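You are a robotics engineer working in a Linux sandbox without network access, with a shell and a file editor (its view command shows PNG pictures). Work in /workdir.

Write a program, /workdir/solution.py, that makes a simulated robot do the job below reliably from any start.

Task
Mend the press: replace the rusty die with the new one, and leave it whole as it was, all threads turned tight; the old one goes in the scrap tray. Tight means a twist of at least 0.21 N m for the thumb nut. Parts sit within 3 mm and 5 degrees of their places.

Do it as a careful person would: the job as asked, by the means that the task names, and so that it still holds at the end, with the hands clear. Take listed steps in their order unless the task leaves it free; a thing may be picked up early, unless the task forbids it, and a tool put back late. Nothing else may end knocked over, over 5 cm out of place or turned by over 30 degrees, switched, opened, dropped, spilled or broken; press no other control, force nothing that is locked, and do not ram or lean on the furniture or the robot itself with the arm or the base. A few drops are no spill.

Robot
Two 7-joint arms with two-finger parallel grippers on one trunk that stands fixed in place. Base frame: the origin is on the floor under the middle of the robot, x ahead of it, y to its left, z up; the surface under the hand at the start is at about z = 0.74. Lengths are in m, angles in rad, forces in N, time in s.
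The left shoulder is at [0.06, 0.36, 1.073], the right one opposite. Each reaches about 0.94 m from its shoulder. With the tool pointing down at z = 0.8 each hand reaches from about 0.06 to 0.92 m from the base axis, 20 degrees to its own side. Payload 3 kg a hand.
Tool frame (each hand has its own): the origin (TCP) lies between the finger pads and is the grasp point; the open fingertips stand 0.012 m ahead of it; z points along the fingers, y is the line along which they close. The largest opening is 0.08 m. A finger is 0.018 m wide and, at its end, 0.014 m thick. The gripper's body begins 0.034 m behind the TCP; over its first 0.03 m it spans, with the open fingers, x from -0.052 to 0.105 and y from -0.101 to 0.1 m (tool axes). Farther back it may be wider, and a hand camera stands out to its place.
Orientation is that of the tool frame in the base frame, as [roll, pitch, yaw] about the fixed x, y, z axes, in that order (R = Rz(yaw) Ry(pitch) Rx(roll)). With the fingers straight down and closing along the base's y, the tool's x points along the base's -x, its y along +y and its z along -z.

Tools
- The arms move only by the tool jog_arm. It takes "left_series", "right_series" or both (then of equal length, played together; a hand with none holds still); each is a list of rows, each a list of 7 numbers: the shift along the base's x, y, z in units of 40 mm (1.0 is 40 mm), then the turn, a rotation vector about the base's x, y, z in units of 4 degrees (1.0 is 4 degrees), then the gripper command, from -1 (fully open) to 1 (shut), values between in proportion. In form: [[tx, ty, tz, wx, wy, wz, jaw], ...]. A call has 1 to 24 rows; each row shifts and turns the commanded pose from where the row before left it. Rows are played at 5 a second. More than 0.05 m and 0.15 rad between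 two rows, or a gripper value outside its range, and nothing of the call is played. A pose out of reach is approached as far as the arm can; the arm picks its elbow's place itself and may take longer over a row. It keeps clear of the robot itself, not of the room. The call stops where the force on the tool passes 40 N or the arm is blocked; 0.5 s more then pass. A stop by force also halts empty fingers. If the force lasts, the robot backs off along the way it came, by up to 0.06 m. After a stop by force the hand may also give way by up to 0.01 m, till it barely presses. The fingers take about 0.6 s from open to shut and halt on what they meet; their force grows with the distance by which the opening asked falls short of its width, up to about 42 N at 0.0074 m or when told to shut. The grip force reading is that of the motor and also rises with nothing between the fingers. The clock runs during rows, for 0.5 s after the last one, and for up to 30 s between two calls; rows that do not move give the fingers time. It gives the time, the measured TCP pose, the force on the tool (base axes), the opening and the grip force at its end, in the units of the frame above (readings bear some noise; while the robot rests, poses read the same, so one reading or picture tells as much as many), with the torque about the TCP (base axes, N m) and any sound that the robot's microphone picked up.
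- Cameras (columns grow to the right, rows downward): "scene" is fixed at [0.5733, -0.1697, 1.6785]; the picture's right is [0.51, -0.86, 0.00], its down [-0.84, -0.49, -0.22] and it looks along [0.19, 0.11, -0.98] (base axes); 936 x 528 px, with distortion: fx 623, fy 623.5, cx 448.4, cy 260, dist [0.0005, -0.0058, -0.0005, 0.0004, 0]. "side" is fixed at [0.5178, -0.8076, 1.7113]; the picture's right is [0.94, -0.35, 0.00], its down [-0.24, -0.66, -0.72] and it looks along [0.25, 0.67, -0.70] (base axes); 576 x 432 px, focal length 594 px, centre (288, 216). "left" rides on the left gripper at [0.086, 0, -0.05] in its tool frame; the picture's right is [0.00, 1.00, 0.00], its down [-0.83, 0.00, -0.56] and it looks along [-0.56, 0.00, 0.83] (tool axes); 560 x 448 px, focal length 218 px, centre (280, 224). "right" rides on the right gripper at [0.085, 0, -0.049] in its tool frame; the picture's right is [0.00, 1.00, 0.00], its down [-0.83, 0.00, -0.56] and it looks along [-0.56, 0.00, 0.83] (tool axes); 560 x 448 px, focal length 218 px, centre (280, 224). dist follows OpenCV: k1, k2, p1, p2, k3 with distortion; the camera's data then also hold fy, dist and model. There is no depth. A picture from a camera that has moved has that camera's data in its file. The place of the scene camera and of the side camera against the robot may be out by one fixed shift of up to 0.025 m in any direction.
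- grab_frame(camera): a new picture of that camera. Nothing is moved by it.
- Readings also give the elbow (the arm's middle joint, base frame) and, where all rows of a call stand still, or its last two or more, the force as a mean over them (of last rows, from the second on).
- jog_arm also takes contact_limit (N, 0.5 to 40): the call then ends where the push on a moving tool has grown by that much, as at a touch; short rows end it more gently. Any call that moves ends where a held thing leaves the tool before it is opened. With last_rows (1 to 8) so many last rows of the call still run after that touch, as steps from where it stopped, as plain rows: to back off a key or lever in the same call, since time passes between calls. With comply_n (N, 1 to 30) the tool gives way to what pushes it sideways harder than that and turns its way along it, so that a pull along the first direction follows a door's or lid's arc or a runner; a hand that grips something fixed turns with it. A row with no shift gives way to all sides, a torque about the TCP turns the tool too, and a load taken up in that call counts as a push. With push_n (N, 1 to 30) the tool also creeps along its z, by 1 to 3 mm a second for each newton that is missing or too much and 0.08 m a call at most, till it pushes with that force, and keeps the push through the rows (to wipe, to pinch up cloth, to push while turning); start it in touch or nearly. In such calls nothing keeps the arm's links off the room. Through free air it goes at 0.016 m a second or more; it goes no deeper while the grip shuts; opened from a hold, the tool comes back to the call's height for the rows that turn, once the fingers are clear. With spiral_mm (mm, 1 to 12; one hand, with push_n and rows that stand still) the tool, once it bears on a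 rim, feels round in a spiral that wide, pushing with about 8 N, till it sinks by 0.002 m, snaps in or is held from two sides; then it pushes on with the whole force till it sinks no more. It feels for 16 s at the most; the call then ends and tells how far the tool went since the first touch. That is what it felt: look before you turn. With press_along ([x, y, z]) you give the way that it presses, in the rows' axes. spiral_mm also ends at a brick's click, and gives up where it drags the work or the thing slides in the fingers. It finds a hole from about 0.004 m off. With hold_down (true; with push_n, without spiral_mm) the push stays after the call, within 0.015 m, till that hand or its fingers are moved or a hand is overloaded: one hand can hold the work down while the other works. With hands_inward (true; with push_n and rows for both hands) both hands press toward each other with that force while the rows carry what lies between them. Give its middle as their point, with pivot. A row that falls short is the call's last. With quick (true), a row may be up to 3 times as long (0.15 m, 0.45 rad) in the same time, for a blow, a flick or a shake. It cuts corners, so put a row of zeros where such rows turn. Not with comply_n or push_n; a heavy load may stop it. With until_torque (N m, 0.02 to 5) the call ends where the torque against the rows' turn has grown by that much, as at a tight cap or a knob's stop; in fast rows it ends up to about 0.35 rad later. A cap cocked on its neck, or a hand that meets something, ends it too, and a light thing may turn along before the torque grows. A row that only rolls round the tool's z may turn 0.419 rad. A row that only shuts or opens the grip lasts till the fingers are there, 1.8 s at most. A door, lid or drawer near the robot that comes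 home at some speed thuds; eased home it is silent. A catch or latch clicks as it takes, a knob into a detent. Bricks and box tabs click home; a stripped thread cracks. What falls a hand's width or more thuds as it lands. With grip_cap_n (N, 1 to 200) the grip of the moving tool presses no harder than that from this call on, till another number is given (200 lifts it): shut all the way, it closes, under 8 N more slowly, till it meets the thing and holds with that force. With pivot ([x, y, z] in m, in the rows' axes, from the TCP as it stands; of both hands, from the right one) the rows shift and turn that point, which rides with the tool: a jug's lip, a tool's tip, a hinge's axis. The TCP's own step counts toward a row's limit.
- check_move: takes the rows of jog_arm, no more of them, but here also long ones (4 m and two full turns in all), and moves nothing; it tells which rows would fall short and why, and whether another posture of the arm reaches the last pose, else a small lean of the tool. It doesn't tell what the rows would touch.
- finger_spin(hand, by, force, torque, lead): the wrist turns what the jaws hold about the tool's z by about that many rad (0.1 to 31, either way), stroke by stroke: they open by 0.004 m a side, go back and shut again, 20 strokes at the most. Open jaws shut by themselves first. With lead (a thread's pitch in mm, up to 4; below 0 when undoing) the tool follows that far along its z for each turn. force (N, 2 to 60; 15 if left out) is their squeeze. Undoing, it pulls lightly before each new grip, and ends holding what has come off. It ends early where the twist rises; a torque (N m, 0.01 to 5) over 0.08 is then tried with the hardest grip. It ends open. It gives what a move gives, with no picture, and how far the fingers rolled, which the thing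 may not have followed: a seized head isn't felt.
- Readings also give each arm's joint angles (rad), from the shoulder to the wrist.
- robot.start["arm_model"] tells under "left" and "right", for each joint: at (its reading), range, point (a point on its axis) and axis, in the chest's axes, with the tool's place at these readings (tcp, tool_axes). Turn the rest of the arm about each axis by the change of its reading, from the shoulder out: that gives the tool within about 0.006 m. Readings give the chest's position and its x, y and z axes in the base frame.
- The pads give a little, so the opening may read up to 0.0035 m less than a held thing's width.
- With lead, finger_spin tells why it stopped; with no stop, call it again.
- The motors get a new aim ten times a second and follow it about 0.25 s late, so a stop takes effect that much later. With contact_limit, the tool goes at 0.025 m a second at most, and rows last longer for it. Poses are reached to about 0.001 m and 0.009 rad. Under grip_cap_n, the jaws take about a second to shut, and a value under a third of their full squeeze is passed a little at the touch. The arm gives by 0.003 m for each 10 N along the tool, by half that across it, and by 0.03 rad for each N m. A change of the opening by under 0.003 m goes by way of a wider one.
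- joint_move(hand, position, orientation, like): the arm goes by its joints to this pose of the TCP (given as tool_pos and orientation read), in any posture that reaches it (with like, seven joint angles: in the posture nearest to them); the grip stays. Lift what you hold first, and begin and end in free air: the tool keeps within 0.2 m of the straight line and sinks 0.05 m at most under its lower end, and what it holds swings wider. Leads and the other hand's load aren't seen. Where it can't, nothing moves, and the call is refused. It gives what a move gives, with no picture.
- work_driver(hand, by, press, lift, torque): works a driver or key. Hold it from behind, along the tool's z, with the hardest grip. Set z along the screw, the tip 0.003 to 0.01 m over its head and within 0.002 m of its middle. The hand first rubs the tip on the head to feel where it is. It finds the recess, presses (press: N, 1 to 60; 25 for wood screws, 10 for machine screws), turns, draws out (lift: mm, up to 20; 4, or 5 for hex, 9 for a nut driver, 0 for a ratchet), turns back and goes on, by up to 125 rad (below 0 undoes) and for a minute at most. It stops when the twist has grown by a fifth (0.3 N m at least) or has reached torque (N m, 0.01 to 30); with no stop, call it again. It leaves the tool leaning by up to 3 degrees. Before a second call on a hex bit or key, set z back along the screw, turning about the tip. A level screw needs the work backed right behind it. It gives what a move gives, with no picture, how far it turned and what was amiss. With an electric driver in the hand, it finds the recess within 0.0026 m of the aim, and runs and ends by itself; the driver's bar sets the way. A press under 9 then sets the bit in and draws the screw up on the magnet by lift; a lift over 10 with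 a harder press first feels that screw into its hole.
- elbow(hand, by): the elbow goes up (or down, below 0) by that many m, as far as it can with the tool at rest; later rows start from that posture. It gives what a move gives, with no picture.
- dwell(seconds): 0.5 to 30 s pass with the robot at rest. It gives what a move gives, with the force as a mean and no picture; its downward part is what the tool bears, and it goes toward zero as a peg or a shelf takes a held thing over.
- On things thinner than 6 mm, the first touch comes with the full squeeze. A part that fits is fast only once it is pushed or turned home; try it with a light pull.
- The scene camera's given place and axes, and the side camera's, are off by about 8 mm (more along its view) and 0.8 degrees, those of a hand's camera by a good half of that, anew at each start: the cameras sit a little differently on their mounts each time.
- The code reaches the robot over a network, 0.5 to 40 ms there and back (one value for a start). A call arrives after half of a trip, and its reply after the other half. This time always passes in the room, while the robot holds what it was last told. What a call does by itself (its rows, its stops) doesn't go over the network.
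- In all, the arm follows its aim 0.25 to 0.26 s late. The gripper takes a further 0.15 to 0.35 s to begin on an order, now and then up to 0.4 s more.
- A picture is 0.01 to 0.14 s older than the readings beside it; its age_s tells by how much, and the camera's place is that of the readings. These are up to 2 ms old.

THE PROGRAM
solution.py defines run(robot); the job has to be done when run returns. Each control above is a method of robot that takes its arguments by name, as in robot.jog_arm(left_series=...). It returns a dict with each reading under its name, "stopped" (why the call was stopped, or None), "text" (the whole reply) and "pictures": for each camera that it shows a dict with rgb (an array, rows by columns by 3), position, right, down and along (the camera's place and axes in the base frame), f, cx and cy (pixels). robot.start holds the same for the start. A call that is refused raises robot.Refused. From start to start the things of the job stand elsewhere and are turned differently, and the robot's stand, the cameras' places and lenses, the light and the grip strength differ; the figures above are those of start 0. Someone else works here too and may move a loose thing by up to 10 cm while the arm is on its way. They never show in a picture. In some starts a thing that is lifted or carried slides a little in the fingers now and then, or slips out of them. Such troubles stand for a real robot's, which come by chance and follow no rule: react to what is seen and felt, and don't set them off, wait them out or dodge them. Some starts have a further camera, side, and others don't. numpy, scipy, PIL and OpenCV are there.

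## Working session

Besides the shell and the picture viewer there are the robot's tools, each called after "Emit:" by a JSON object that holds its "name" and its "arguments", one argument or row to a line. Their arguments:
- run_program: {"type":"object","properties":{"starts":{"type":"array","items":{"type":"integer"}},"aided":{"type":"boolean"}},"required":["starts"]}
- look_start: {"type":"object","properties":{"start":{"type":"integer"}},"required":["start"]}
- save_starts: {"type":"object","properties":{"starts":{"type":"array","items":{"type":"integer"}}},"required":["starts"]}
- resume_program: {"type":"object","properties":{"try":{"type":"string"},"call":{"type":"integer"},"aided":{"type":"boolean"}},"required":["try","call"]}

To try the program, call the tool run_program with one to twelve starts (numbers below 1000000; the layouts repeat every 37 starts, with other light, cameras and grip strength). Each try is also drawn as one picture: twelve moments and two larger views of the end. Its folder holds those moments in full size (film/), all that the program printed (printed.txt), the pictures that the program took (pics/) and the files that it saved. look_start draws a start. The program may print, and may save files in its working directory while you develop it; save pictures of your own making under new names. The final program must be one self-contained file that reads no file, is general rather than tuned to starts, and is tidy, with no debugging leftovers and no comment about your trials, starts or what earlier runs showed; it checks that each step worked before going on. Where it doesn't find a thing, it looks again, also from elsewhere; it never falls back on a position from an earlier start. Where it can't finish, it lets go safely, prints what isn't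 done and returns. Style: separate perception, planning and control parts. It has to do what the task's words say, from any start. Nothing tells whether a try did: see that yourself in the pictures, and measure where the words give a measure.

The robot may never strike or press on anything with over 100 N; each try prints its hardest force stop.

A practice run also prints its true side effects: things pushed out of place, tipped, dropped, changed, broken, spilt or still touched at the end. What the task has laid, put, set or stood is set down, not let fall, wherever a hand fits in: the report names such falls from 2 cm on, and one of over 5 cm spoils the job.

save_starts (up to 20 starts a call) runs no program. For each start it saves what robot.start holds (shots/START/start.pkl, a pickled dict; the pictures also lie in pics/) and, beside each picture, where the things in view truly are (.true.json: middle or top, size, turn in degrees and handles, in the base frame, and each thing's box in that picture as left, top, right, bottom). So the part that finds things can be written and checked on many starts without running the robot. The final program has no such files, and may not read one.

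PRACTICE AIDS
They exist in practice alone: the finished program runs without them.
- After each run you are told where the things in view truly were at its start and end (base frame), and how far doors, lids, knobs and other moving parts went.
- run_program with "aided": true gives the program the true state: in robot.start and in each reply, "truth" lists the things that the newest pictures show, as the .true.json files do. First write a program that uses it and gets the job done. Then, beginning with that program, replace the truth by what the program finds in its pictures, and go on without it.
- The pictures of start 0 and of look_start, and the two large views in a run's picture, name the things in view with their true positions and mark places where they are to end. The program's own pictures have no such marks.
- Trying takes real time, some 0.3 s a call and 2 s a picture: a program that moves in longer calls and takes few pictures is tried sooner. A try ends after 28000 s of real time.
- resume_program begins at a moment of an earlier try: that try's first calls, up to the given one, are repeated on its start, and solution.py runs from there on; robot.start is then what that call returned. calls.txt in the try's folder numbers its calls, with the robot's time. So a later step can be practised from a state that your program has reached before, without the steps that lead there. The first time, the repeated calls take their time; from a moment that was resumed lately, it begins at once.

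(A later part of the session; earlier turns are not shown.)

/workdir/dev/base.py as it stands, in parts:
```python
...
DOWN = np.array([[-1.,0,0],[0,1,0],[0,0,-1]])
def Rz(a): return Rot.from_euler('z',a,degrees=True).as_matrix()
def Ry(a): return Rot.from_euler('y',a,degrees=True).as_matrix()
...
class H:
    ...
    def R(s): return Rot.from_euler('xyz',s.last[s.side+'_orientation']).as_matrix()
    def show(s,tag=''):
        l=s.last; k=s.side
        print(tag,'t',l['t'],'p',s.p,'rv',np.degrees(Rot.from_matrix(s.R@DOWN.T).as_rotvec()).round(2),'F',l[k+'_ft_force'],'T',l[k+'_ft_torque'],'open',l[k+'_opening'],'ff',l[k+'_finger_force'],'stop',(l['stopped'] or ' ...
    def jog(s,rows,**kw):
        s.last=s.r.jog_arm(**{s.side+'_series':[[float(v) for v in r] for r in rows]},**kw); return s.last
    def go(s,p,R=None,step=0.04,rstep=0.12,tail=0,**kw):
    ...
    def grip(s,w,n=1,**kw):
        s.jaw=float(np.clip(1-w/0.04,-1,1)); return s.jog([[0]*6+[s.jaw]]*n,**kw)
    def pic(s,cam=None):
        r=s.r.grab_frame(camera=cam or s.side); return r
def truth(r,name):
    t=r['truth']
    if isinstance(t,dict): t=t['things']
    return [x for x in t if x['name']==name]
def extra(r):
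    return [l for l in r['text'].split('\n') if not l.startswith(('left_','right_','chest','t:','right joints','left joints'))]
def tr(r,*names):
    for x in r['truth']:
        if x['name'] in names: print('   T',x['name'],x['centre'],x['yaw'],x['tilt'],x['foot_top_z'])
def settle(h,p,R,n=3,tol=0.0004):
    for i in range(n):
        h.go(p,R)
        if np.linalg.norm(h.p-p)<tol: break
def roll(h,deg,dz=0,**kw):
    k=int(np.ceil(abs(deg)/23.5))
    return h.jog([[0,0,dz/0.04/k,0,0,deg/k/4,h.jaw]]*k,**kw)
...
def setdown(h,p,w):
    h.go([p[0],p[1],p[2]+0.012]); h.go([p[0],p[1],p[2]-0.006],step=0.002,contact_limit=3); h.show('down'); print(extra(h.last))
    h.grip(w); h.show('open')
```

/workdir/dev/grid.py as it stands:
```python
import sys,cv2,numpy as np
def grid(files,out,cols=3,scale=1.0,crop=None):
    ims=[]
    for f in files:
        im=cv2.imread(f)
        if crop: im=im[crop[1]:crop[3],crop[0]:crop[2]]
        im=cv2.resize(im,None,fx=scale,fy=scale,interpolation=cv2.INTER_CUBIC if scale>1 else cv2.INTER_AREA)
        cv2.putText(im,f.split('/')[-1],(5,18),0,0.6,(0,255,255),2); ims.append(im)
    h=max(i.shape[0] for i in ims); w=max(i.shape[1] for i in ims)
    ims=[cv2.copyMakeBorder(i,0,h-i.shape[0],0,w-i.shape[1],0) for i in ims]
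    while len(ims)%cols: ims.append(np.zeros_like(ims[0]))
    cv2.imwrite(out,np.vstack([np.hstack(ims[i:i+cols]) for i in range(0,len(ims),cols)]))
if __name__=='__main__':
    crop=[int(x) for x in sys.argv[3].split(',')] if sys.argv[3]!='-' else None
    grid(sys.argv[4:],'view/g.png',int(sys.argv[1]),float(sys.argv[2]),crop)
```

Emit:
{"name": "run_program", "arguments": {
  "starts": [1,8,12],
  "aided": true
}}

```text
start 1: the program ran to its end; ended at 144 s after 237 calls; force stops 0; side effects: former nut1 is still touched; picture: runs/013_start1/film.png
truly, at the start (base frame, m): new die middle [0.699, -0.163, 0.753], turned 63.0 degrees; punch bridge middle [0.768, -0.015, 0.807], turned -90.0 degrees; thumb nut middle [0.768, 0.043, 0.815], turned -90.0 degrees; thumb nut middle [0.768, -0.073, 0.815], turned -90.0 degrees; rusty die middle [0.768, -0.015, 0.765], turned -90.0 degrees; former scrap top [0.828, 0.255, 0.744], turned -90.0 degrees; kitting block middle [0.818, -0.265, 0.749], turned -90.0 degrees
truly, at the end (base frame, m): new die middle [0.699, -0.163, 0.753], turned 63.0 degrees; punch bridge middle [0.768, -0.015, 0.807], turned -90.0 degrees; thumb nut middle [0.768, 0.043, 0.815], turned -90.0 degrees; thumb nut middle [0.768, -0.073, 0.815], turned -105.0 degrees; rusty die middle [0.768, -0.015, 0.765], turned -90.0 degrees; former scrap top [0.828, 0.255, 0.744], turned -90.0 degrees; kitting block middle [0.818, -0.265, 0.749], turned -90.0 degrees; press leaflet middle [1.064, 0.0, 0.873], turned -89.0 degrees; scrap tray middle [0.828, 0.255, 0.756], turned -90.0 degrees
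4.6
104.2 [-76.0] [-0.02, 0.01, 0.01, -0.02] mean -0.01 0.0295 35.3
106.2 [-74.0] [0.02, 0.0, -0.01, -0.03] mean -0.00 0.0295 34.8
108.0 [-72.0] [0.01, -0.02, 0.01, -0.03] mean -0.01 0.0295 35.0
110.3 [-70.0] [0.01, -0.01, 0.03, 0.0] mean 0.01 0.0295 35.8
112.1 [-68.0] [0.0, 0.0, -0.01, 0.0] mean -0.00 0.0295 35.1
114.3 [-66.0] [-0.04, 0.01, 0.01, -0.01] mean -0.01 0.0295 34.7
116.2 [-64.0] [-0.04, -0.02, 0.02, 0.02] mean -0.00 0.0295 35.2
118.1 [-62.0] [0.0, 0.03, 0.01, 0.01] mean 0.01 0.0295 34.7
120.2 [-60.0] [-0.01, 0.01, 0.01, -0.02] mean -0.00 0.0295 35.0
122.4 [-58.0] [0.02, 0.06, 0.01, 0.03] mean 0.03 0.0295 34.5
tighten
120.2 [-60.0] [-0.01, 0.02, 0.0, -0.02] mean -0.00 0.0295 35.4
118.5 [-62.0] [-0.01, 0.01, 0.03, 0.01] mean 0.01 0.0295 35.0
116.3 [-64.0] [0.02, 0.02, -0.02, -0.04] mean -0.01 0.0295 35.1
114.2 [-66.0] [0.03, -0.02, 0.02, -0.02] mean 0.00 0.0295 35.2
112.3 [-68.0] [0.04, -0.06, 0.04, 0.04] mean 0.02 0.0295 34.5
110.4 [-70.0] [-0.03, -0.01, 0.03, 0.01] mean -0.00 0.0295 34.7
108.3 [-72.0] [0.03, 0.01, 0.03, 0.02] mean 0.02 0.0295 34.7
106.1 [-74.0] [-0.02, 0.02, 0.04, 0.01] mean 0.01 0.0295 35.2
104.1 [-77.0] [0.03, -0.02, -0.01, 0.04] mean 0.01 0.0295 35.0
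102.2 [-78.0] [-0.01, -0.04, -0.02, 0.0] mean -0.02 0.0295 35.2
100.4 [-80.0] [-0.02, -0.06, -0.02, -0.05] mean -0.04 0.0295 34.3
98.3 [-82.0] [-0.03, -0.01, 0.05, 0.01] mean 0.01 0.0295 34.9
96.3 [-84.0] [-0.02, 0.02, 0.01, -0.01] mean 0.00 0.0295 34.5
94.4 [-86.0] [0.03, -0.03, -0.04, 0.01] mean -0.01 0.0295 34.7
92.1 [-88.0] [0.0, -0.01, 0.02, 0.01] mean 0.01 0.0295 34.6
90.4 [-90.0] [0.03, 0.03, 0.0, 0.0] mean 0.01 0.0295 35.0
88.1 [-92.0] [0.05, 0.06, 0.01, -0.02] mean 0.02 0.0295 34.7
86.1 [-94.0] [0.07, 0.01, 0.02, 0.03] mean 0.03 0.0295 35.2
84.5 [-96.0] [0.12, 0.06, 0.07, -0.01] mean 0.06 0.0295 34.9
82.3 [-98.0] [0.06, 0.09, 0.05, 0.02] mean 0.06 0.0295 34.8
80.4 [-100.0] [0.05, 0.17, 0.06, -0.04] mean 0.06 0.0295 35.2
78.4 [-102.0] [0.12, 0.01, 0.0, 0.04] mean 0.04 0.0295 34.8
76.3 [-103.0] [0.08, 0.01, 0.17, 0.08] mean 0.09 0.0295 35.0
74.5 [-105.0] [0.3, 0.19, 0.19, 0.03] mean 0.18 0.0295 35.0
72.4 [-105.0] [0.09, 0.03, 0.09, -0.02] mean 0.05 0.0294 34.9
70.3 [-105.0] [0.08, -0.09, -0.08, -0.02] mean -0.03 0.0294 35.0
68.0 [-105.0] [0.15, 0.13, 0.04, 0.07] mean 0.10 0.0291 34.4
66.2 [-105.0] [0.12, -0.07, 0.07, 0.03] mean 0.04 0.0289 35.3
64.2 [-105.0] [0.01, -0.11, -0.09, -0.17] mean -0.09 0.0291 35.4
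62.0 [-105.0] [0.11, -0.11, -0.19, 0.03] mean -0.04 0.0287 35.1

start 8: the program ran to its end; ended at 140 s after 237 calls; force stops 0; side effects: former nut1 is still touched; picture: runs/013_start8/film.png
truly, at the start (base frame, m): new die middle [0.8, -0.148, 0.753], turned 13.0 degrees; punch bridge middle [0.768, -0.015, 0.807], turned -90.0 degrees; thumb nut middle [0.768, 0.043, 0.815], turned -90.0 degrees; thumb nut middle [0.768, -0.073, 0.815], turned -90.0 degrees; rusty die middle [0.768, -0.015, 0.765], turned -90.0 degrees; former scrap top [0.828, 0.255, 0.744], turned -90.0 degrees; kitting block middle [0.818, -0.265, 0.749], turned -90.0 degrees
truly, at the end (base frame, m): new die middle [0.8, -0.148, 0.753], turned 13.0 degrees; punch bridge middle [0.768, -0.015, 0.807], turned -90.0 degrees; thumb nut middle [0.768, 0.043, 0.815], turned -90.0 degrees; thumb nut middle [0.768, -0.073, 0.815], turned -103.0 degrees; rusty die middle [0.768, -0.015, 0.765], turned -90.0 degrees; former scrap top [0.828, 0.255, 0.744], turned -90.0 degrees; kitting block middle [0.818, -0.265, 0.749], turned -90.0 degrees; press leaflet middle [1.013, -0.058, 0.873], turned -87.0 degrees; scrap tray middle [0.828, 0.255, 0.756], turned -90.0 degrees
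0 [-76.0] [-0.04, -0.01, 0.01, -0.02] mean -0.01 0.0296 41.8
105.7 [-75.0] [-0.02, -0.02, -0.02, -0.02] mean -0.02 0.0296 42.6
107.9 [-72.0] [0.02, 0.0, -0.03, 0.0] mean -0.00 0.0296 41.5
109.7 [-71.0] [-0.03, -0.03, -0.02, -0.03] mean -0.03 0.0296 42.2
111.8 [-68.0] [-0.03, -0.01, -0.02, -0.01] mean -0.02 0.0296 42.3
113.9 [-66.0] [-0.02, 0.01, -0.07, -0.02] mean -0.03 0.0296 42.0
115.9 [-64.0] [-0.04, -0.03, -0.03, -0.03] mean -0.03 0.0296 41.7
117.8 [-62.0] [-0.04, 0.01, 0.01, 0.03] mean 0.00 0.0296 42.3
119.9 [-60.0] [-0.01, -0.02, 0.0, 0.01] mean -0.00 0.0296 41.9
121.7 [-59.0] [-0.02, -0.01, -0.03, 0.03] mean -0.01 0.0296 42.5
tighten
119.9 [-60.0] [0.01, -0.02, -0.01, -0.01] mean -0.01 0.0296 41.8
118.0 [-62.0] [0.05, 0.02, 0.0, 0.0] mean 0.02 0.0296 42.1
115.7 [-65.0] [-0.02, 0.02, 0.04, 0.07] mean 0.03 0.0296 41.6
114.0 [-66.0] [0.07, 0.04, 0.02, 0.02] mean 0.04 0.0296 42.0
111.8 [-69.0] [0.0, 0.06, 0.04, 0.06] mean 0.04 0.0296 41.5
110.1 [-70.0] [0.02, 0.02, -0.03, 0.03] mean 0.01 0.0296 42.0
108.2 [-72.0] [-0.02, 0.05, 0.01, -0.05] mean -0.00 0.0296 42.2
105.9 [-74.0] [0.0, -0.03, -0.04, 0.07] mean 0.00 0.0296 41.9
103.9 [-77.0] [0.01, 0.03, 0.03, -0.02] mean 0.01 0.0296 42.2
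102.0 [-78.0] [0.0, -0.02, -0.01, 0.01] mean -0.00 0.0296 41.9
100.0 [-80.0] [-0.02, 0.02, 0.03, 0.01] mean 0.01 0.0296 41.8
98.1 [-82.0] [-0.01, -0.02, -0.06, -0.02] mean -0.03 0.0296 42.1
95.7 [-85.0] [-0.01, 0.02, 0.03, 0.02] mean 0.01 0.0296 42.3
93.9 [-87.0] [0.01, 0.03, 0.02, -0.02] mean 0.01 0.0296 41.9
91.9 [-89.0] [0.03, -0.02, 0.01, -0.01] mean 0.00 0.0296 42.1
90.1 [-90.0] [0.06, 0.01, 0.01, 0.04] mean 0.03 0.0296 42.4
88.1 [-92.0] [0.06, 0.06, 0.06, 0.07] mean 0.06 0.0296 41.8
85.9 [-94.0] [0.11, 0.06, 0.04, 0.05] mean 0.07 0.0296 41.7
84.1 [-96.0] [0.15, 0.1, 0.02, 0.07] mean 0.09 0.0296 42.0
81.9 [-98.0] [0.13, 0.1, 0.06, 0.05] mean 0.09 0.0296 42.0
79.9 [-100.0] [0.09, 0.06, 0.1, -0.01] mean 0.06 0.0296 42.5
77.9 [-102.0] [0.18, 0.11, -0.03, -0.08] mean 0.04 0.0296 42.2
75.9 [-103.0] [0.22, 0.2, 0.06, 0.04] mean 0.13 0.0296 41.8
73.9 [-104.0] [0.2, 0.02, 0.03, 0.09] mean 0.08 0.0295 41.5
72.1 [-104.0] [0.13, 0.18, 0.14, 0.06] mean 0.13 0.0295 42.1
69.8 [-104.0] [0.09, 0.01, -0.01, 0.02] mean 0.03 0.0294 42.0
68.0 [-104.0] [0.14, -0.03, -0.06, -0.1] mean -0.01 0.0292 41.9
65.7 [-104.0] [-0.04, -0.21, -0.2, -0.16] mean -0.15 0.0291 42.4
63.9 [-103.0] [0.0, -0.19, -0.19, -0.21] mean -0.15 0.0283 41.8
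62.1 [-103.0] [0.21, 0.09, 0.01, -0.08] mean 0.06 0.0283 41.8

start 12: the program ran to its end; ended at 141 s after 237 calls; force stops 0; side effects: former nut1 is still touched; picture: runs/013_start12/film.png
truly, at the start (base frame, m): new die middle [0.699, -0.224, 0.753], turned 46.0 degrees; punch bridge middle [0.768, -0.015, 0.807], turned -90.0 degrees; thumb nut middle [0.768, 0.043, 0.815], turned -90.0 degrees; thumb nut middle [0.768, -0.073, 0.815], turned -90.0 degrees; rusty die middle [0.768, -0.015, 0.765], turned -90.0 degrees; former scrap top [0.828, 0.255, 0.744], turned -90.0 degrees; scrap tray middle [0.828, 0.255, 0.756], turned -90.0 degrees
truly, at the end (base frame, m): new die middle [0.699, -0.224, 0.753], turned 46.0 degrees; punch bridge middle [0.768, -0.015, 0.807], turned -90.0 degrees; thumb nut middle [0.768, 0.043, 0.815], turned -90.0 degrees; thumb nut middle [0.768, -0.073, 0.815], turned -105.0 degrees; rusty die middle [0.768, -0.015, 0.765], turned -90.0 degrees; former scrap top [0.828, 0.255, 0.744], turned -90.0 degrees; kitting block middle [0.818, -0.265, 0.749], turned -90.0 degrees; press leaflet middle [1.051, -0.058, 0.873], turned -103.0 degrees; scrap tray middle [0.828, 0.255, 0.756], turned -90.0 degrees
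4 0.0293 42.8
103.7 [-76.0] [-0.03, 0.0, -0.04, -0.01] mean -0.02 0.0293 43.1
105.7 [-74.0] [-0.05, -0.04, 0.02, 0.02] mean -0.01 0.0293 42.9
107.7 [-72.0] [0.02, -0.03, -0.02, 0.01] mean -0.00 0.0293 42.8
109.5 [-70.0] [-0.02, -0.05, 0.0, 0.01] mean -0.02 0.0293 42.7
111.8 [-68.0] [-0.02, 0.02, 0.0, -0.04] mean -0.01 0.0293 42.7
113.7 [-66.0] [-0.04, -0.03, 0.0, 0.01] mean -0.02 0.0293 42.6
115.6 [-64.0] [0.0, -0.05, 0.0, -0.03] mean -0.02 0.0293 43.2
117.4 [-62.0] [0.0, -0.03, -0.04, 0.01] mean -0.02 0.0293 42.9
119.4 [-60.0] [0.0, -0.05, 0.0, 0.04] mean -0.00 0.0293 42.5
121.4 [-58.0] [-0.01, -0.02, 0.01, -0.04] mean -0.01 0.0293 42.8
tighten
120.0 [-60.0] [0.01, 0.0, -0.01, 0.05] mean 0.01 0.0293 42.6
118.0 [-62.0] [-0.04, 0.02, 0.01, 0.0] mean -0.00 0.0293 42.8
115.6 [-64.0] [-0.03, 0.01, 0.02, 0.03] mean 0.01 0.0293 43.6
113.9 [-66.0] [0.03, 0.01, -0.01, -0.03] mean 0.00 0.0293 43.3
111.7 [-68.0] [-0.02, 0.01, 0.04, 0.0] mean 0.01 0.0293 42.9
109.9 [-70.0] [-0.03, 0.0, 0.02, 0.05] mean 0.01 0.0293 42.8
107.9 [-72.0] [0.01, 0.04, 0.02, -0.02] mean 0.01 0.0293 42.7
105.9 [-74.0] [0.03, -0.01, -0.03, 0.02] mean 0.00 0.0293 43.0
103.9 [-76.0] [0.02, 0.04, 0.01, -0.01] mean 0.01 0.0293 42.7
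101.7 [-78.0] [0.02, 0.0, 0.01, -0.01] mean 0.00 0.0293 42.4
99.7 [-80.0] [0.01, -0.02, 0.0, 0.01] mean 0.00 0.0293 43.1
97.7 [-82.0] [0.04, -0.01, 0.04, -0.01] mean 0.02 0.0293 43.5
95.7 [-84.0] [-0.01, -0.01, 0.01, -0.03] mean -0.01 0.0293 43.0
93.8 [-86.0] [0.02, 0.06, 0.03, -0.02] mean 0.02 0.0293 42.7
91.8 [-88.0] [0.02, -0.02, 0.02, 0.01] mean 0.01 0.0293 42.9
89.8 [-90.0] [0.06, 0.0, 0.05, 0.06] mean 0.04 0.0293 42.9
87.9 [-92.0] [0.06, 0.03, 0.03, 0.04] mean 0.04 0.0293 42.7
85.8 [-94.0] [0.07, 0.04, 0.05, 0.01] mean 0.04 0.0293 42.8
83.9 [-96.0] [0.06, 0.07, 0.04, 0.01] mean 0.05 0.0293 42.9
81.9 [-98.0] [0.12, 0.04, 0.08, 0.04] mean 0.07 0.0293 43.0
79.9 [-99.0] [0.15, 0.06, -0.02, 0.12] mean 0.08 0.0293 43.4
77.9 [-101.0] [0.2, 0.07, -0.03, 0.16] mean 0.10 0.0293 43.1
75.7 [-103.0] [0.17, 0.18, -0.01, -0.14] mean 0.05 0.0293 43.4
73.7 [-105.0] [0.21, 0.15, 0.15, 0.17] mean 0.17 0.0293 43.3
71.6 [-105.0] [0.16, 0.05, 0.0, -0.05] mean 0.04 0.0293 42.6
69.6 [-105.0] [0.3, 0.12, 0.15, -0.02] mean 0.14 0.0288 42.4
67.7 [-105.0] [0.27, -0.16, 0.05, -0.13] mean 0.01 0.029 43.4
65.6 [-105.0] [0.16, 0.18, -0.13, 0.09] mean 0.07 0.0287 43.1
63.6 [-105.0] [0.03, -0.14, -0.2, -0.21] mean -0.13 0.0286 42.5
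61.7 [-105.0] [0.12, -0.07, -0.15, -0.07] mean -0.04 0.0285 43.0
```

```bash
cd /workdir; paste <(cut -c1-70 runs/013*/printed.txt) <(cut -c1-70 runs/014*/printed.txt) <(cut -c1-70 runs/015*/printed.txt) | column -t -s$'\t'
```

```text
bash: column: command not found
cut: 'runs/015*/printed.txt': No such file or directory
cut: 'runs/014*/printed.txt': No such file or directory
```

```bash
cd /workdir; cat > dev/e12.py <<'E'
def yw(r): return [x['yaw'] for x in truth(r.pic(),'thumb nut') if x['centre'][1]<-0.02][0]
def run(robot):
    r=H(robot,'right'); r.grip(0.042); n=np.array([0.768,-0.0734,0.8212])
    r.go(n+[0,0,0.05],Rz(90)@DOWN); settle(r,n,Rz(90)@DOWN)
    def yaw(): return np.degrees(Rot.from_matrix(r.R@DOWN.T).as_rotvec()[2])
    def reset(dz=0):
        for k in range(4):
            y=yw(r)
            if y>-88: break
            r.grip(0,grip_cap_n=200); roll(r,min(40,-70-y+8)); r.grip(0.042)
        settle(r,n+[0,0,dz],Rz(90)@DOWN)
    for name,per,rows,dz,cap in (('1deg',1,24,0,200),('4deg',4,12,0,200),('8deg',8,8,0,200),('23deg',23,4,0,200),('8deg high',8,8,0.004,200),('8deg higher',8,8,0.008,200),('8deg cap20',8,8,0,20),('8deg cap10',8,8,0,10)):
        reset(dz); r.grip(0,grip_cap_n=cap); out=[yw(r)]
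        for k in range(3):
            r.jog([[0,0,0,0,0,-per/4,1]]*rows); out.append((yw(r),r.last['right_ft_torque'][2],extra(r.last)))
        r.grip(0.042); out.append(yw(r))
        print(name,out); roll(r,90-yaw() if yaw()<100 else 90-yaw()+360)
    reset()
    for tq in (0.21,0.25,0.3,0.35,0.5):
        reset(); y0=yw(r)
        r.last=robot.finger_spin(hand='right',by=3,force=15,lead=1.25,torque=tq); print('spin',tq,y0,yw(r),extra(r.last))
    reset(); r.grip(0,grip_cap_n=10); r.show('g')
    for i in range(8):
        r.jog([[0,0,0.025,0,0,0,1]]); r.show('pull')
E
cat dev/base.py dev/e12.py > solution.py
```

```text
(no output)
```

Emit:
{"name": "run_program", "arguments": {
  "starts": [1,12],
  "aided": true
}}

```text
start 1: the program ran to its end; ended at 324 s after 263 calls; force stops 0; side effects: former nut1 is still touched; picture: runs/014_start1/film.png
truly, at the start (base frame, m): new die middle [0.699, -0.163, 0.753], turned 63.0 degrees; punch bridge middle [0.768, -0.015, 0.807], turned -90.0 degrees; thumb nut middle [0.768, 0.043, 0.815], turned -90.0 degrees; thumb nut middle [0.768, -0.073, 0.815], turned -90.0 degrees; rusty die middle [0.768, -0.015, 0.765], turned -90.0 degrees; former scrap top [0.828, 0.255, 0.744], turned -90.0 degrees; kitting block middle [0.818, -0.265, 0.749], turned -90.0 degrees
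truly, at the end (base frame, m): new die middle [0.699, -0.163, 0.753], turned 63.0 degrees; punch bridge middle [0.768, -0.015, 0.807], turned -90.0 degrees; thumb nut middle [0.768, 0.043, 0.815], turned -90.0 degrees; thumb nut middle [0.768, -0.073, 0.815], turned -70.0 degrees; rusty die middle [0.768, -0.015, 0.765], turned -90.0 degrees; former scrap top [0.828, 0.255, 0.744], turned -90.0 degrees; kitting block middle [0.818, -0.265, 0.749], turned -90.0 degrees; press leaflet middle [1.064, 0.0, 0.873], turned -89.0 degrees; scrap tray middle [0.828, 0.255, 0.756], turned -90.0 degrees
1deg [-62.0, (-86.0, 0.02, []), (-106.0, 0.28, []), (-114.0, 0.37, []), -114.0]
4deg [-63.0, (-106.0, 0.23, []), (-115.0, -0.05, []), (-116.0, 0.32, []), -116.0]
8deg [-62.0, (-108.0, 0.26, []), (-116.0, -0.02, []), (-116.0, 0.26, []), -116.0]
23deg [-62.0, (-120.0, 0.24, []), (-122.0, 0.12, []), (-122.0, 0.03, ['right hand out of reach, approached as far as the arm can: row 2 (row 2: joint 7 at its end (1 is at the shoulder); short by 0.0 m and 0.314 rad)']), -122.0]
8deg high [-66.0, (-110.0, 0.06, []), (-116.0, -0.16, []), (-116.0, 0.23, []), -116.0]
8deg higher [-62.0, (-108.0, 0.28, []), (-115.0, -0.04, []), (-116.0, 0.32, []), -116.0]
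8deg cap20 [-61.0, (-107.0, 0.18, []), (-107.0, 0.14, []), (-109.0, 0.17, []), -109.0]
8deg cap10 [-69.0, (-101.0, -0.02, []), (-102.0, -0.04, []), (-104.0, -0.04, []), -104.0]
spin 0.21 -64.0 -109.0 ['fingers rolled: 3.002', 'strokes: 2']
spin 0.25 -69.0 -108.0 ['fingers rolled: 3.002', 'strokes: 2']
spin 0.3 -69.0 -109.0 ['fingers rolled: 3.002', 'strokes: 2']
spin 0.35 -69.0 -108.0 ['fingers rolled: 3.002', 'strokes: 2']
spin 0.5 -68.0 -108.0 ['fingers rolled: 3.002', 'strokes: 2']
g t 317.9 p [ 0.7679 -0.0735  0.8213] rv [-0.39  0.06 90.22] F [-1.1, 0.6, -0.6] T [0.0, 0.05, 0.02] open 0.0296 ff 7.9 stop 
pull t 318.6 p [ 0.7679 -0.0735  0.8213] rv [-0.39  0.06 90.22] F [0.5, 0.8, -1.6] T [-0.02, 0.06, 0.02] open 0.0296 ff 7.6 stop 
pull t 319.3 p [ 0.7679 -0.0735  0.8213] rv [-0.39  0.06 90.22] F [0.0, 0.2, -4.4] T [0.0, 0.01, 0.0] open 0.0296 ff 7.7 stop 
pull t 320.1 p [ 0.7682 -0.0737  0.822 ] rv [-0.3   0.15 90.22] F [0.6, -0.8, -6.3] T [0.0, 0.03, 0.02] open 0.0297 ff 7.9 stop 
pull t 320.8 p [ 0.7681 -0.0736  0.8233] rv [-0.39  0.06 90.22] F [0.2, 0.8, -6.1] T [-0.03, 0.03, 0.05] open 0.0294 ff 7.2 stop 
pull t 321.5 p [ 0.768  -0.0734  0.8248] rv [-0.39  0.06 90.22] F [0.8, -0.3, -4.8] T [0.0, 0.02, 0.07] open 0.0293 ff 7.0 stop 
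pull t 322.2 p [ 0.768  -0.0734  0.8248] rv [-0.39  0.06 90.22] F [-0.5, 0.5, -4.9] T [0.0, 0.0, 0.02] open 0.0293 ff 7.4 stop 
pull t 323.0 p [ 0.768  -0.0737  0.8262] rv [-0.39  0.06 90.22] F [0.2, 0.9, -5.3] T [0.01, 0.05, 0.07] open 0.0296 ff 7.1 stop 
pull t 323.7 p [ 0.7681 -0.0739  0.8276] rv [-0.39  0.06 90.22] F [-0.6, 0.0, -5.5] T [0.0, 0.04, 0.03] open 0.0296 ff 7.4 stop

start 12: the program ran to its end; ended at 339 s after 249 calls; force stops 2, the hardest at 40 N; side effects: former nut1 is still touched; picture: runs/014_start12/film.png
truly, at the start (base frame, m): new die middle [0.699, -0.224, 0.753], turned 46.0 degrees; punch bridge middle [0.768, -0.015, 0.807], turned -90.0 degrees; thumb nut middle [0.768, 0.043, 0.815], turned -90.0 degrees; thumb nut middle [0.768, -0.073, 0.815], turned -90.0 degrees; rusty die middle [0.768, -0.015, 0.765], turned -90.0 degrees; former scrap top [0.828, 0.255, 0.744], turned -90.0 degrees; scrap tray middle [0.828, 0.255, 0.756], turned -90.0 degrees
truly, at the end (base frame, m): new die middle [0.699, -0.224, 0.753], turned 46.0 degrees; punch bridge middle [0.768, -0.015, 0.807], turned -90.0 degrees; thumb nut middle [0.768, 0.043, 0.815], turned -90.0 degrees; thumb nut middle [0.768, -0.073, 0.815], turned -75.0 degrees; rusty die middle [0.768, -0.015, 0.765], turned -90.0 degrees; former scrap top [0.828, 0.255, 0.744], turned -90.0 degrees; kitting block middle [0.818, -0.265, 0.749], turned -90.0 degrees; press leaflet middle [1.051, -0.058, 0.873], turned -103.0 degrees; scrap tray middle [0.828, 0.255, 0.756], turned -90.0 degrees
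 at 40 N']), (-121.0, 0.03, ['stops so far: 1, the hardest at 40 N']), -121.0]
8deg higher [-62.0, (-111.0, 0.0, ['stops so far: 1, the hardest at 40 N']), (-119.0, 0.17, ['stops so far: 1, the hardest at 40 N']), (-120.0, 0.1, ['stops so far: 1, the hardest at 40 N']), -120.0]
8deg cap20 [-62.0, (-106.0, 0.17, ['stops so far: 1, the hardest at 40 N']), (-109.0, 0.19, ['stops so far: 1, the hardest at 40 N']), (-110.0, 0.27, ['stops so far: 1, the hardest at 40 N']), -110.0]
8deg cap10 [-70.0, (-102.0, -0.01, ['stops so far: 1, the hardest at 40 N']), (-104.0, 0.01, ['stops so far: 1, the hardest at 40 N']), (-104.0, 0.04, ['stops so far: 1, the hardest at 40 N']), -104.0]
spin 0.21 -64.0 -104.0 ['stops so far: 2, the hardest at 40 N', 'fingers rolled: 1.082', 'strokes: 2', 'stopped: the twist at the wrist rose to the torque asked for']
spin 0.25 -64.0 -107.0 ['stops so far: 2, the hardest at 40 N', 'fingers rolled: 3.002', 'strokes: 5']
spin 0.3 -66.0 -108.0 ['stops so far: 2, the hardest at 40 N', 'fingers rolled: 3.002', 'strokes: 2']
spin 0.35 -68.0 -108.0 ['stops so far: 2, the hardest at 40 N', 'fingers rolled: 3.002', 'strokes: 2']
spin 0.5 -68.0 -112.0 ['stops so far: 2, the hardest at 40 N', 'fingers rolled: 1.606', 'strokes: 3', 'stopped: the twist at the wrist rose to the torque asked for']
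g t 332.1 p [ 0.7678 -0.074   0.8209] rv [ 0.07  0.07 89.93] F [-0.7, 0.2, -0.1] T [0.02, 0.05, -0.01] open 0.029 ff 10.0 stop 
pull t 333.6 p [ 0.7678 -0.074   0.8209] rv [ 0.07  0.07 89.93] F [1.9, 0.8, -2.8] T [-0.02, -0.02, -0.06] open 0.029 ff 9.7 stop 
pull t 334.3 p [ 0.7681 -0.0741  0.8221] rv [ 0.07  0.07 89.93] F [0.3, 0.0, -5.4] T [0.0, -0.08, 0.0] open 0.029 ff 9.7 stop 
pull t 335.0 p [ 0.7681 -0.0741  0.8222] rv [ 0.07  0.07 89.93] F [0.5, 0.7, -8.3] T [-0.01, -0.03, -0.02] open 0.029 ff 9.9 stop 
pull t 335.8 p [ 0.7681 -0.0741  0.8245] rv [ 0.07  0.07 89.93] F [0.2, -0.8, -8.9] T [-0.01, -0.04, -0.02] open 0.029 ff 10.0 stop 
pull t 336.5 p [ 0.7681 -0.0741  0.8245] rv [ 0.07  0.07 89.93] F [-0.2, 0.1, -8.7] T [-0.01, -0.03, 0.03] open 0.0289 ff 9.7 stop 
pull t 337.2 p [ 0.768  -0.0743  0.8255] rv [ 0.07  0.07 89.93] F [0.5, 0.3, -10.0] T [0.0, -0.04, -0.02] open 0.029 ff 10.0 stop 
pull t 337.9 p [ 0.7678 -0.0741  0.8269] rv [ 0.07  0.07 89.93] F [0.7, -0.4, -7.9] T [0.0, -0.04, 0.01] open 0.0289 ff 9.7 stop 
pull t 338.6 p [ 0.7678 -0.0741  0.8272] rv [ 0.07  0.07 89.93] F [-0.6, -0.2, -10.0] T [-0.01, 0.02, -0.03] open 0.029 ff 10.3 stop
```

```bash
cd /workdir; for f in runs/014*/printed.txt; do head -14 $f | cut -c1-250; done
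```

```text
1deg [-62.0, (-86.0, 0.02, []), (-106.0, 0.28, []), (-114.0, 0.37, []), -114.0]
4deg [-63.0, (-106.0, 0.23, []), (-115.0, -0.05, []), (-116.0, 0.32, []), -116.0]
8deg [-62.0, (-108.0, 0.26, []), (-116.0, -0.02, []), (-116.0, 0.26, []), -116.0]
23deg [-62.0, (-120.0, 0.24, []), (-122.0, 0.12, []), (-122.0, 0.03, ['right hand out of reach, approached as far as the arm can: row 2 (row 2: joint 7 at its end (1 is at the shoulder); short by 0.0 m and 0.314 rad)']), -122.0]
8deg high [-66.0, (-110.0, 0.06, []), (-116.0, -0.16, []), (-116.0, 0.23, []), -116.0]
8deg higher [-62.0, (-108.0, 0.28, []), (-115.0, -0.04, []), (-116.0, 0.32, []), -116.0]
8deg cap20 [-61.0, (-107.0, 0.18, []), (-107.0, 0.14, []), (-109.0, 0.17, []), -109.0]
8deg cap10 [-69.0, (-101.0, -0.02, []), (-102.0, -0.04, []), (-104.0, -0.04, []), -104.0]
spin 0.21 -64.0 -109.0 ['fingers rolled: 3.002', 'strokes: 2']
spin 0.25 -69.0 -108.0 ['fingers rolled: 3.002', 'strokes: 2']
spin 0.3 -69.0 -109.0 ['fingers rolled: 3.002', 'strokes: 2']
spin 0.35 -69.0 -108.0 ['fingers rolled: 3.002', 'strokes: 2']
spin 0.5 -68.0 -108.0 ['fingers rolled: 3.002', 'strokes: 2']
g t 317.9 p [ 0.7679 -0.0735  0.8213] rv [-0.39  0.06 90.22] F [-1.1, 0.6, -0.6] T [0.0, 0.05, 0.02] open 0.0296 ff 7.9 stop 
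1deg [-62.0, (-86.0, -0.01, []), (-108.0, 0.22, []), (-114.0, 0.44, []), -115.0]
4deg [-75.0, (-120.0, 0.61, []), (-120.0, 0.14, []), (-121.0, 0.48, []), -121.0]
8deg [-62.0, (-111.0, -0.02, []), (-121.0, 0.23, []), (-121.0, 0.03, []), -121.0]
23deg [-84.0, (-123.0, 0.47, ['stops so far: 1, the hardest at 40 N']), (-123.0, 0.3, ['stops so far: 1, the hardest at 40 N']), (-123.0, 0.16, ['right hand out of reach, approached as far as the arm can: row 2 (row 2: joint 7 at its end (1 is at the
8deg high [-62.0, (-110.0, 0.18, ['stops so far: 1, the hardest at 40 N']), (-120.0, 0.19, ['stops so far: 1, the hardest at 40 N']), (-121.0, 0.03, ['stops so far: 1, the hardest at 40 N']), -121.0]
8deg higher [-62.0, (-111.0, 0.0, ['stops so far: 1, the hardest at 40 N']), (-119.0, 0.17, ['stops so far: 1, the hardest at 40 N']), (-120.0, 0.1, ['stops so far: 1, the hardest at 40 N']), -120.0]
8deg cap20 [-62.0, (-106.0, 0.17, ['stops so far: 1, the hardest at 40 N']), (-109.0, 0.19, ['stops so far: 1, the hardest at 40 N']), (-110.0, 0.27, ['stops so far: 1, the hardest at 40 N']), -110.0]
8deg cap10 [-70.0, (-102.0, -0.01, ['stops so far: 1, the hardest at 40 N']), (-104.0, 0.01, ['stops so far: 1, the hardest at 40 N']), (-104.0, 0.04, ['stops so far: 1, the hardest at 40 N']), -104.0]
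spin 0.21 -64.0 -104.0 ['stops so far: 2, the hardest at 40 N', 'fingers rolled: 1.082', 'strokes: 2', 'stopped: the twist at the wrist rose to the torque asked for']
spin 0.25 -64.0 -107.0 ['stops so far: 2, the hardest at 40 N', 'fingers rolled: 3.002', 'strokes: 5']
spin 0.3 -66.0 -108.0 ['stops so far: 2, the hardest at 40 N', 'fingers rolled: 3.002', 'strokes: 2']
spin 0.35 -68.0 -108.0 ['stops so far: 2, the hardest at 40 N', 'fingers rolled: 3.002', 'strokes: 2']
spin 0.5 -68.0 -112.0 ['stops so far: 2, the hardest at 40 N', 'fingers rolled: 1.606', 'strokes: 3', 'stopped: the twist at the wrist rose to the torque asked for']
g t 332.1 p [ 0.7678 -0.074   0.8209] rv [ 0.07  0.07 89.93] F [-0.7, 0.2, -0.1] T [0.02, 0.05, -0.01] open 0.029 ff 10.0 stop 
```

```bash
cd /workdir; cat > dev/e13.py <<'E'
def run(robot):
    r=H(robot,'right')
    d=np.array(truth(robot.start,'new die')[0]['centre'])
    r.go([0.75,-0.1,1.0],DOWN); r.go([0.84,-0.12,0.97],Ry(-40)@DOWN); r.show(); r.pic()
    r.go([0.88,-0.12,0.92],Ry(-35)@DOWN); r.show(); r.pic()
    r.go([0.7,-0.2,0.95],DOWN)
    r.grip(0.05); R=Rz(63)@DOWN
    r.go([d[0],d[1],0.9],R); settle(r,[d[0],d[1],0.766],R); r.grip(0,grip_cap_n=40); r.pic(); r.go(r.p+[0,0,0.05]); r.pic()
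    r.go([0.62,-0.3,0.82],DOWN); setdown(r,[0.62,-0.3,0.766],0.08); r.go(r.p+[0,0,0.03]); tr(r.pic(),'new die')
    y0=0
    for y in (-45,-90,0,45,90,135,180,215):
        roll(r,y-y0); y0=y
        r.go(np.array([0.62,-0.3,0.785])+Rz(y)@[0.0,0,0],Rz(y)@DOWN); r.pic()
E
cat dev/base.py dev/e13.py > solution.py
```

```text
(no output)
```

Emit:
{"name": "run_program", "arguments": {
  "starts": [1],
  "aided": true
}}

```text
start 1: the program ran to its end; ended at 37 s after 45 calls; force stops 0; side effects: none; picture: runs/015_start1/film.png
truly, at the start (base frame, m): new die middle [0.699, -0.163, 0.753], turned 63.0 degrees; punch bridge middle [0.768, -0.015, 0.807], turned -90.0 degrees; thumb nut middle [0.768, 0.043, 0.815], turned -90.0 degrees; thumb nut middle [0.768, -0.073, 0.815], turned -90.0 degrees; rusty die middle [0.768, -0.015, 0.765], turned -90.0 degrees; former scrap top [0.828, 0.255, 0.744], turned -90.0 degrees; kitting block middle [0.818, -0.265, 0.749], turned -90.0 degrees
truly, at the end (base frame, m): new die middle [0.62, -0.3, 0.753], turned 0.0 degrees; punch bridge middle [0.768, -0.015, 0.807], turned -90.0 degrees; thumb nut middle [0.768, 0.043, 0.815], turned -90.0 degrees; thumb nut middle [0.768, -0.073, 0.815], turned -90.0 degrees; rusty die middle [0.768, -0.015, 0.765], turned -90.0 degrees; former scrap top [0.828, 0.255, 0.744], turned -90.0 degrees; kitting block middle [0.818, -0.265, 0.749], turned -90.0 degrees
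 t 3.7 p [ 0.8408 -0.1187  0.9709] rv [  0.06 -39.99  -0.06] F [-0.6, 0.9, 1.5] T [-0.03, 0.03, -0.02] open 0.0799 ff 0.0 stop 
 t 4.6 p [ 0.8791 -0.1214  0.9194] rv [  0.06 -34.89  -0.06] F [-1.1, 2.0, 0.3] T [-0.01, 0.03, -0.01] open 0.0799 ff 0.1 stop 
down t 20.6 p [ 0.62   -0.2995  0.7659] rv [-0.09 -0.11  0.09] F [0.2, -0.6, -1.6] T [-0.02, 0.02, -0.01] open 0.026 ff 35.3 stop stopped in row 8 (right hand): the force on the tool changed by as muc
["stopped in row 8 (right hand): the force on the tool changed by as much as was asked; the commanded pose now lies on the row's line, as far along as the tool got"]
open t 22.2 p [ 0.6202 -0.2995  0.7658] rv [ 0.03 -0.11 -0.26] F [1.0, 0.4, -0.3] T [0.0, 0.01, -0.02] open 0.0796 ff 0.1 stop 
   T new die [0.62, -0.3, 0.753] 0.0 0 [0.74, 0.767]
```

```bash
cd /workdir; F=($(ls runs/015_start1/pics/*right.png)); python3 dev/grid.py 4 3.5 220,210,350,350 ${F[3]} ${F[5]} ${F[6]} ${F[7]} ${F[8]} ${F[10]} ${F[11]} ${F[12]}; cp view/g.png view/g1.png; python3 -c "
import cv2
a=cv2.imread('${F[2]}'); a=cv2.rotate(a,cv2.ROTATE_180)[20:330]; cv2.imwrite('view/g.png',cv2.resize(a,None,fx=2.6,fy=2.6,interpolation=cv2.INTER_CUBIC))"
```

```text
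(no output)
```

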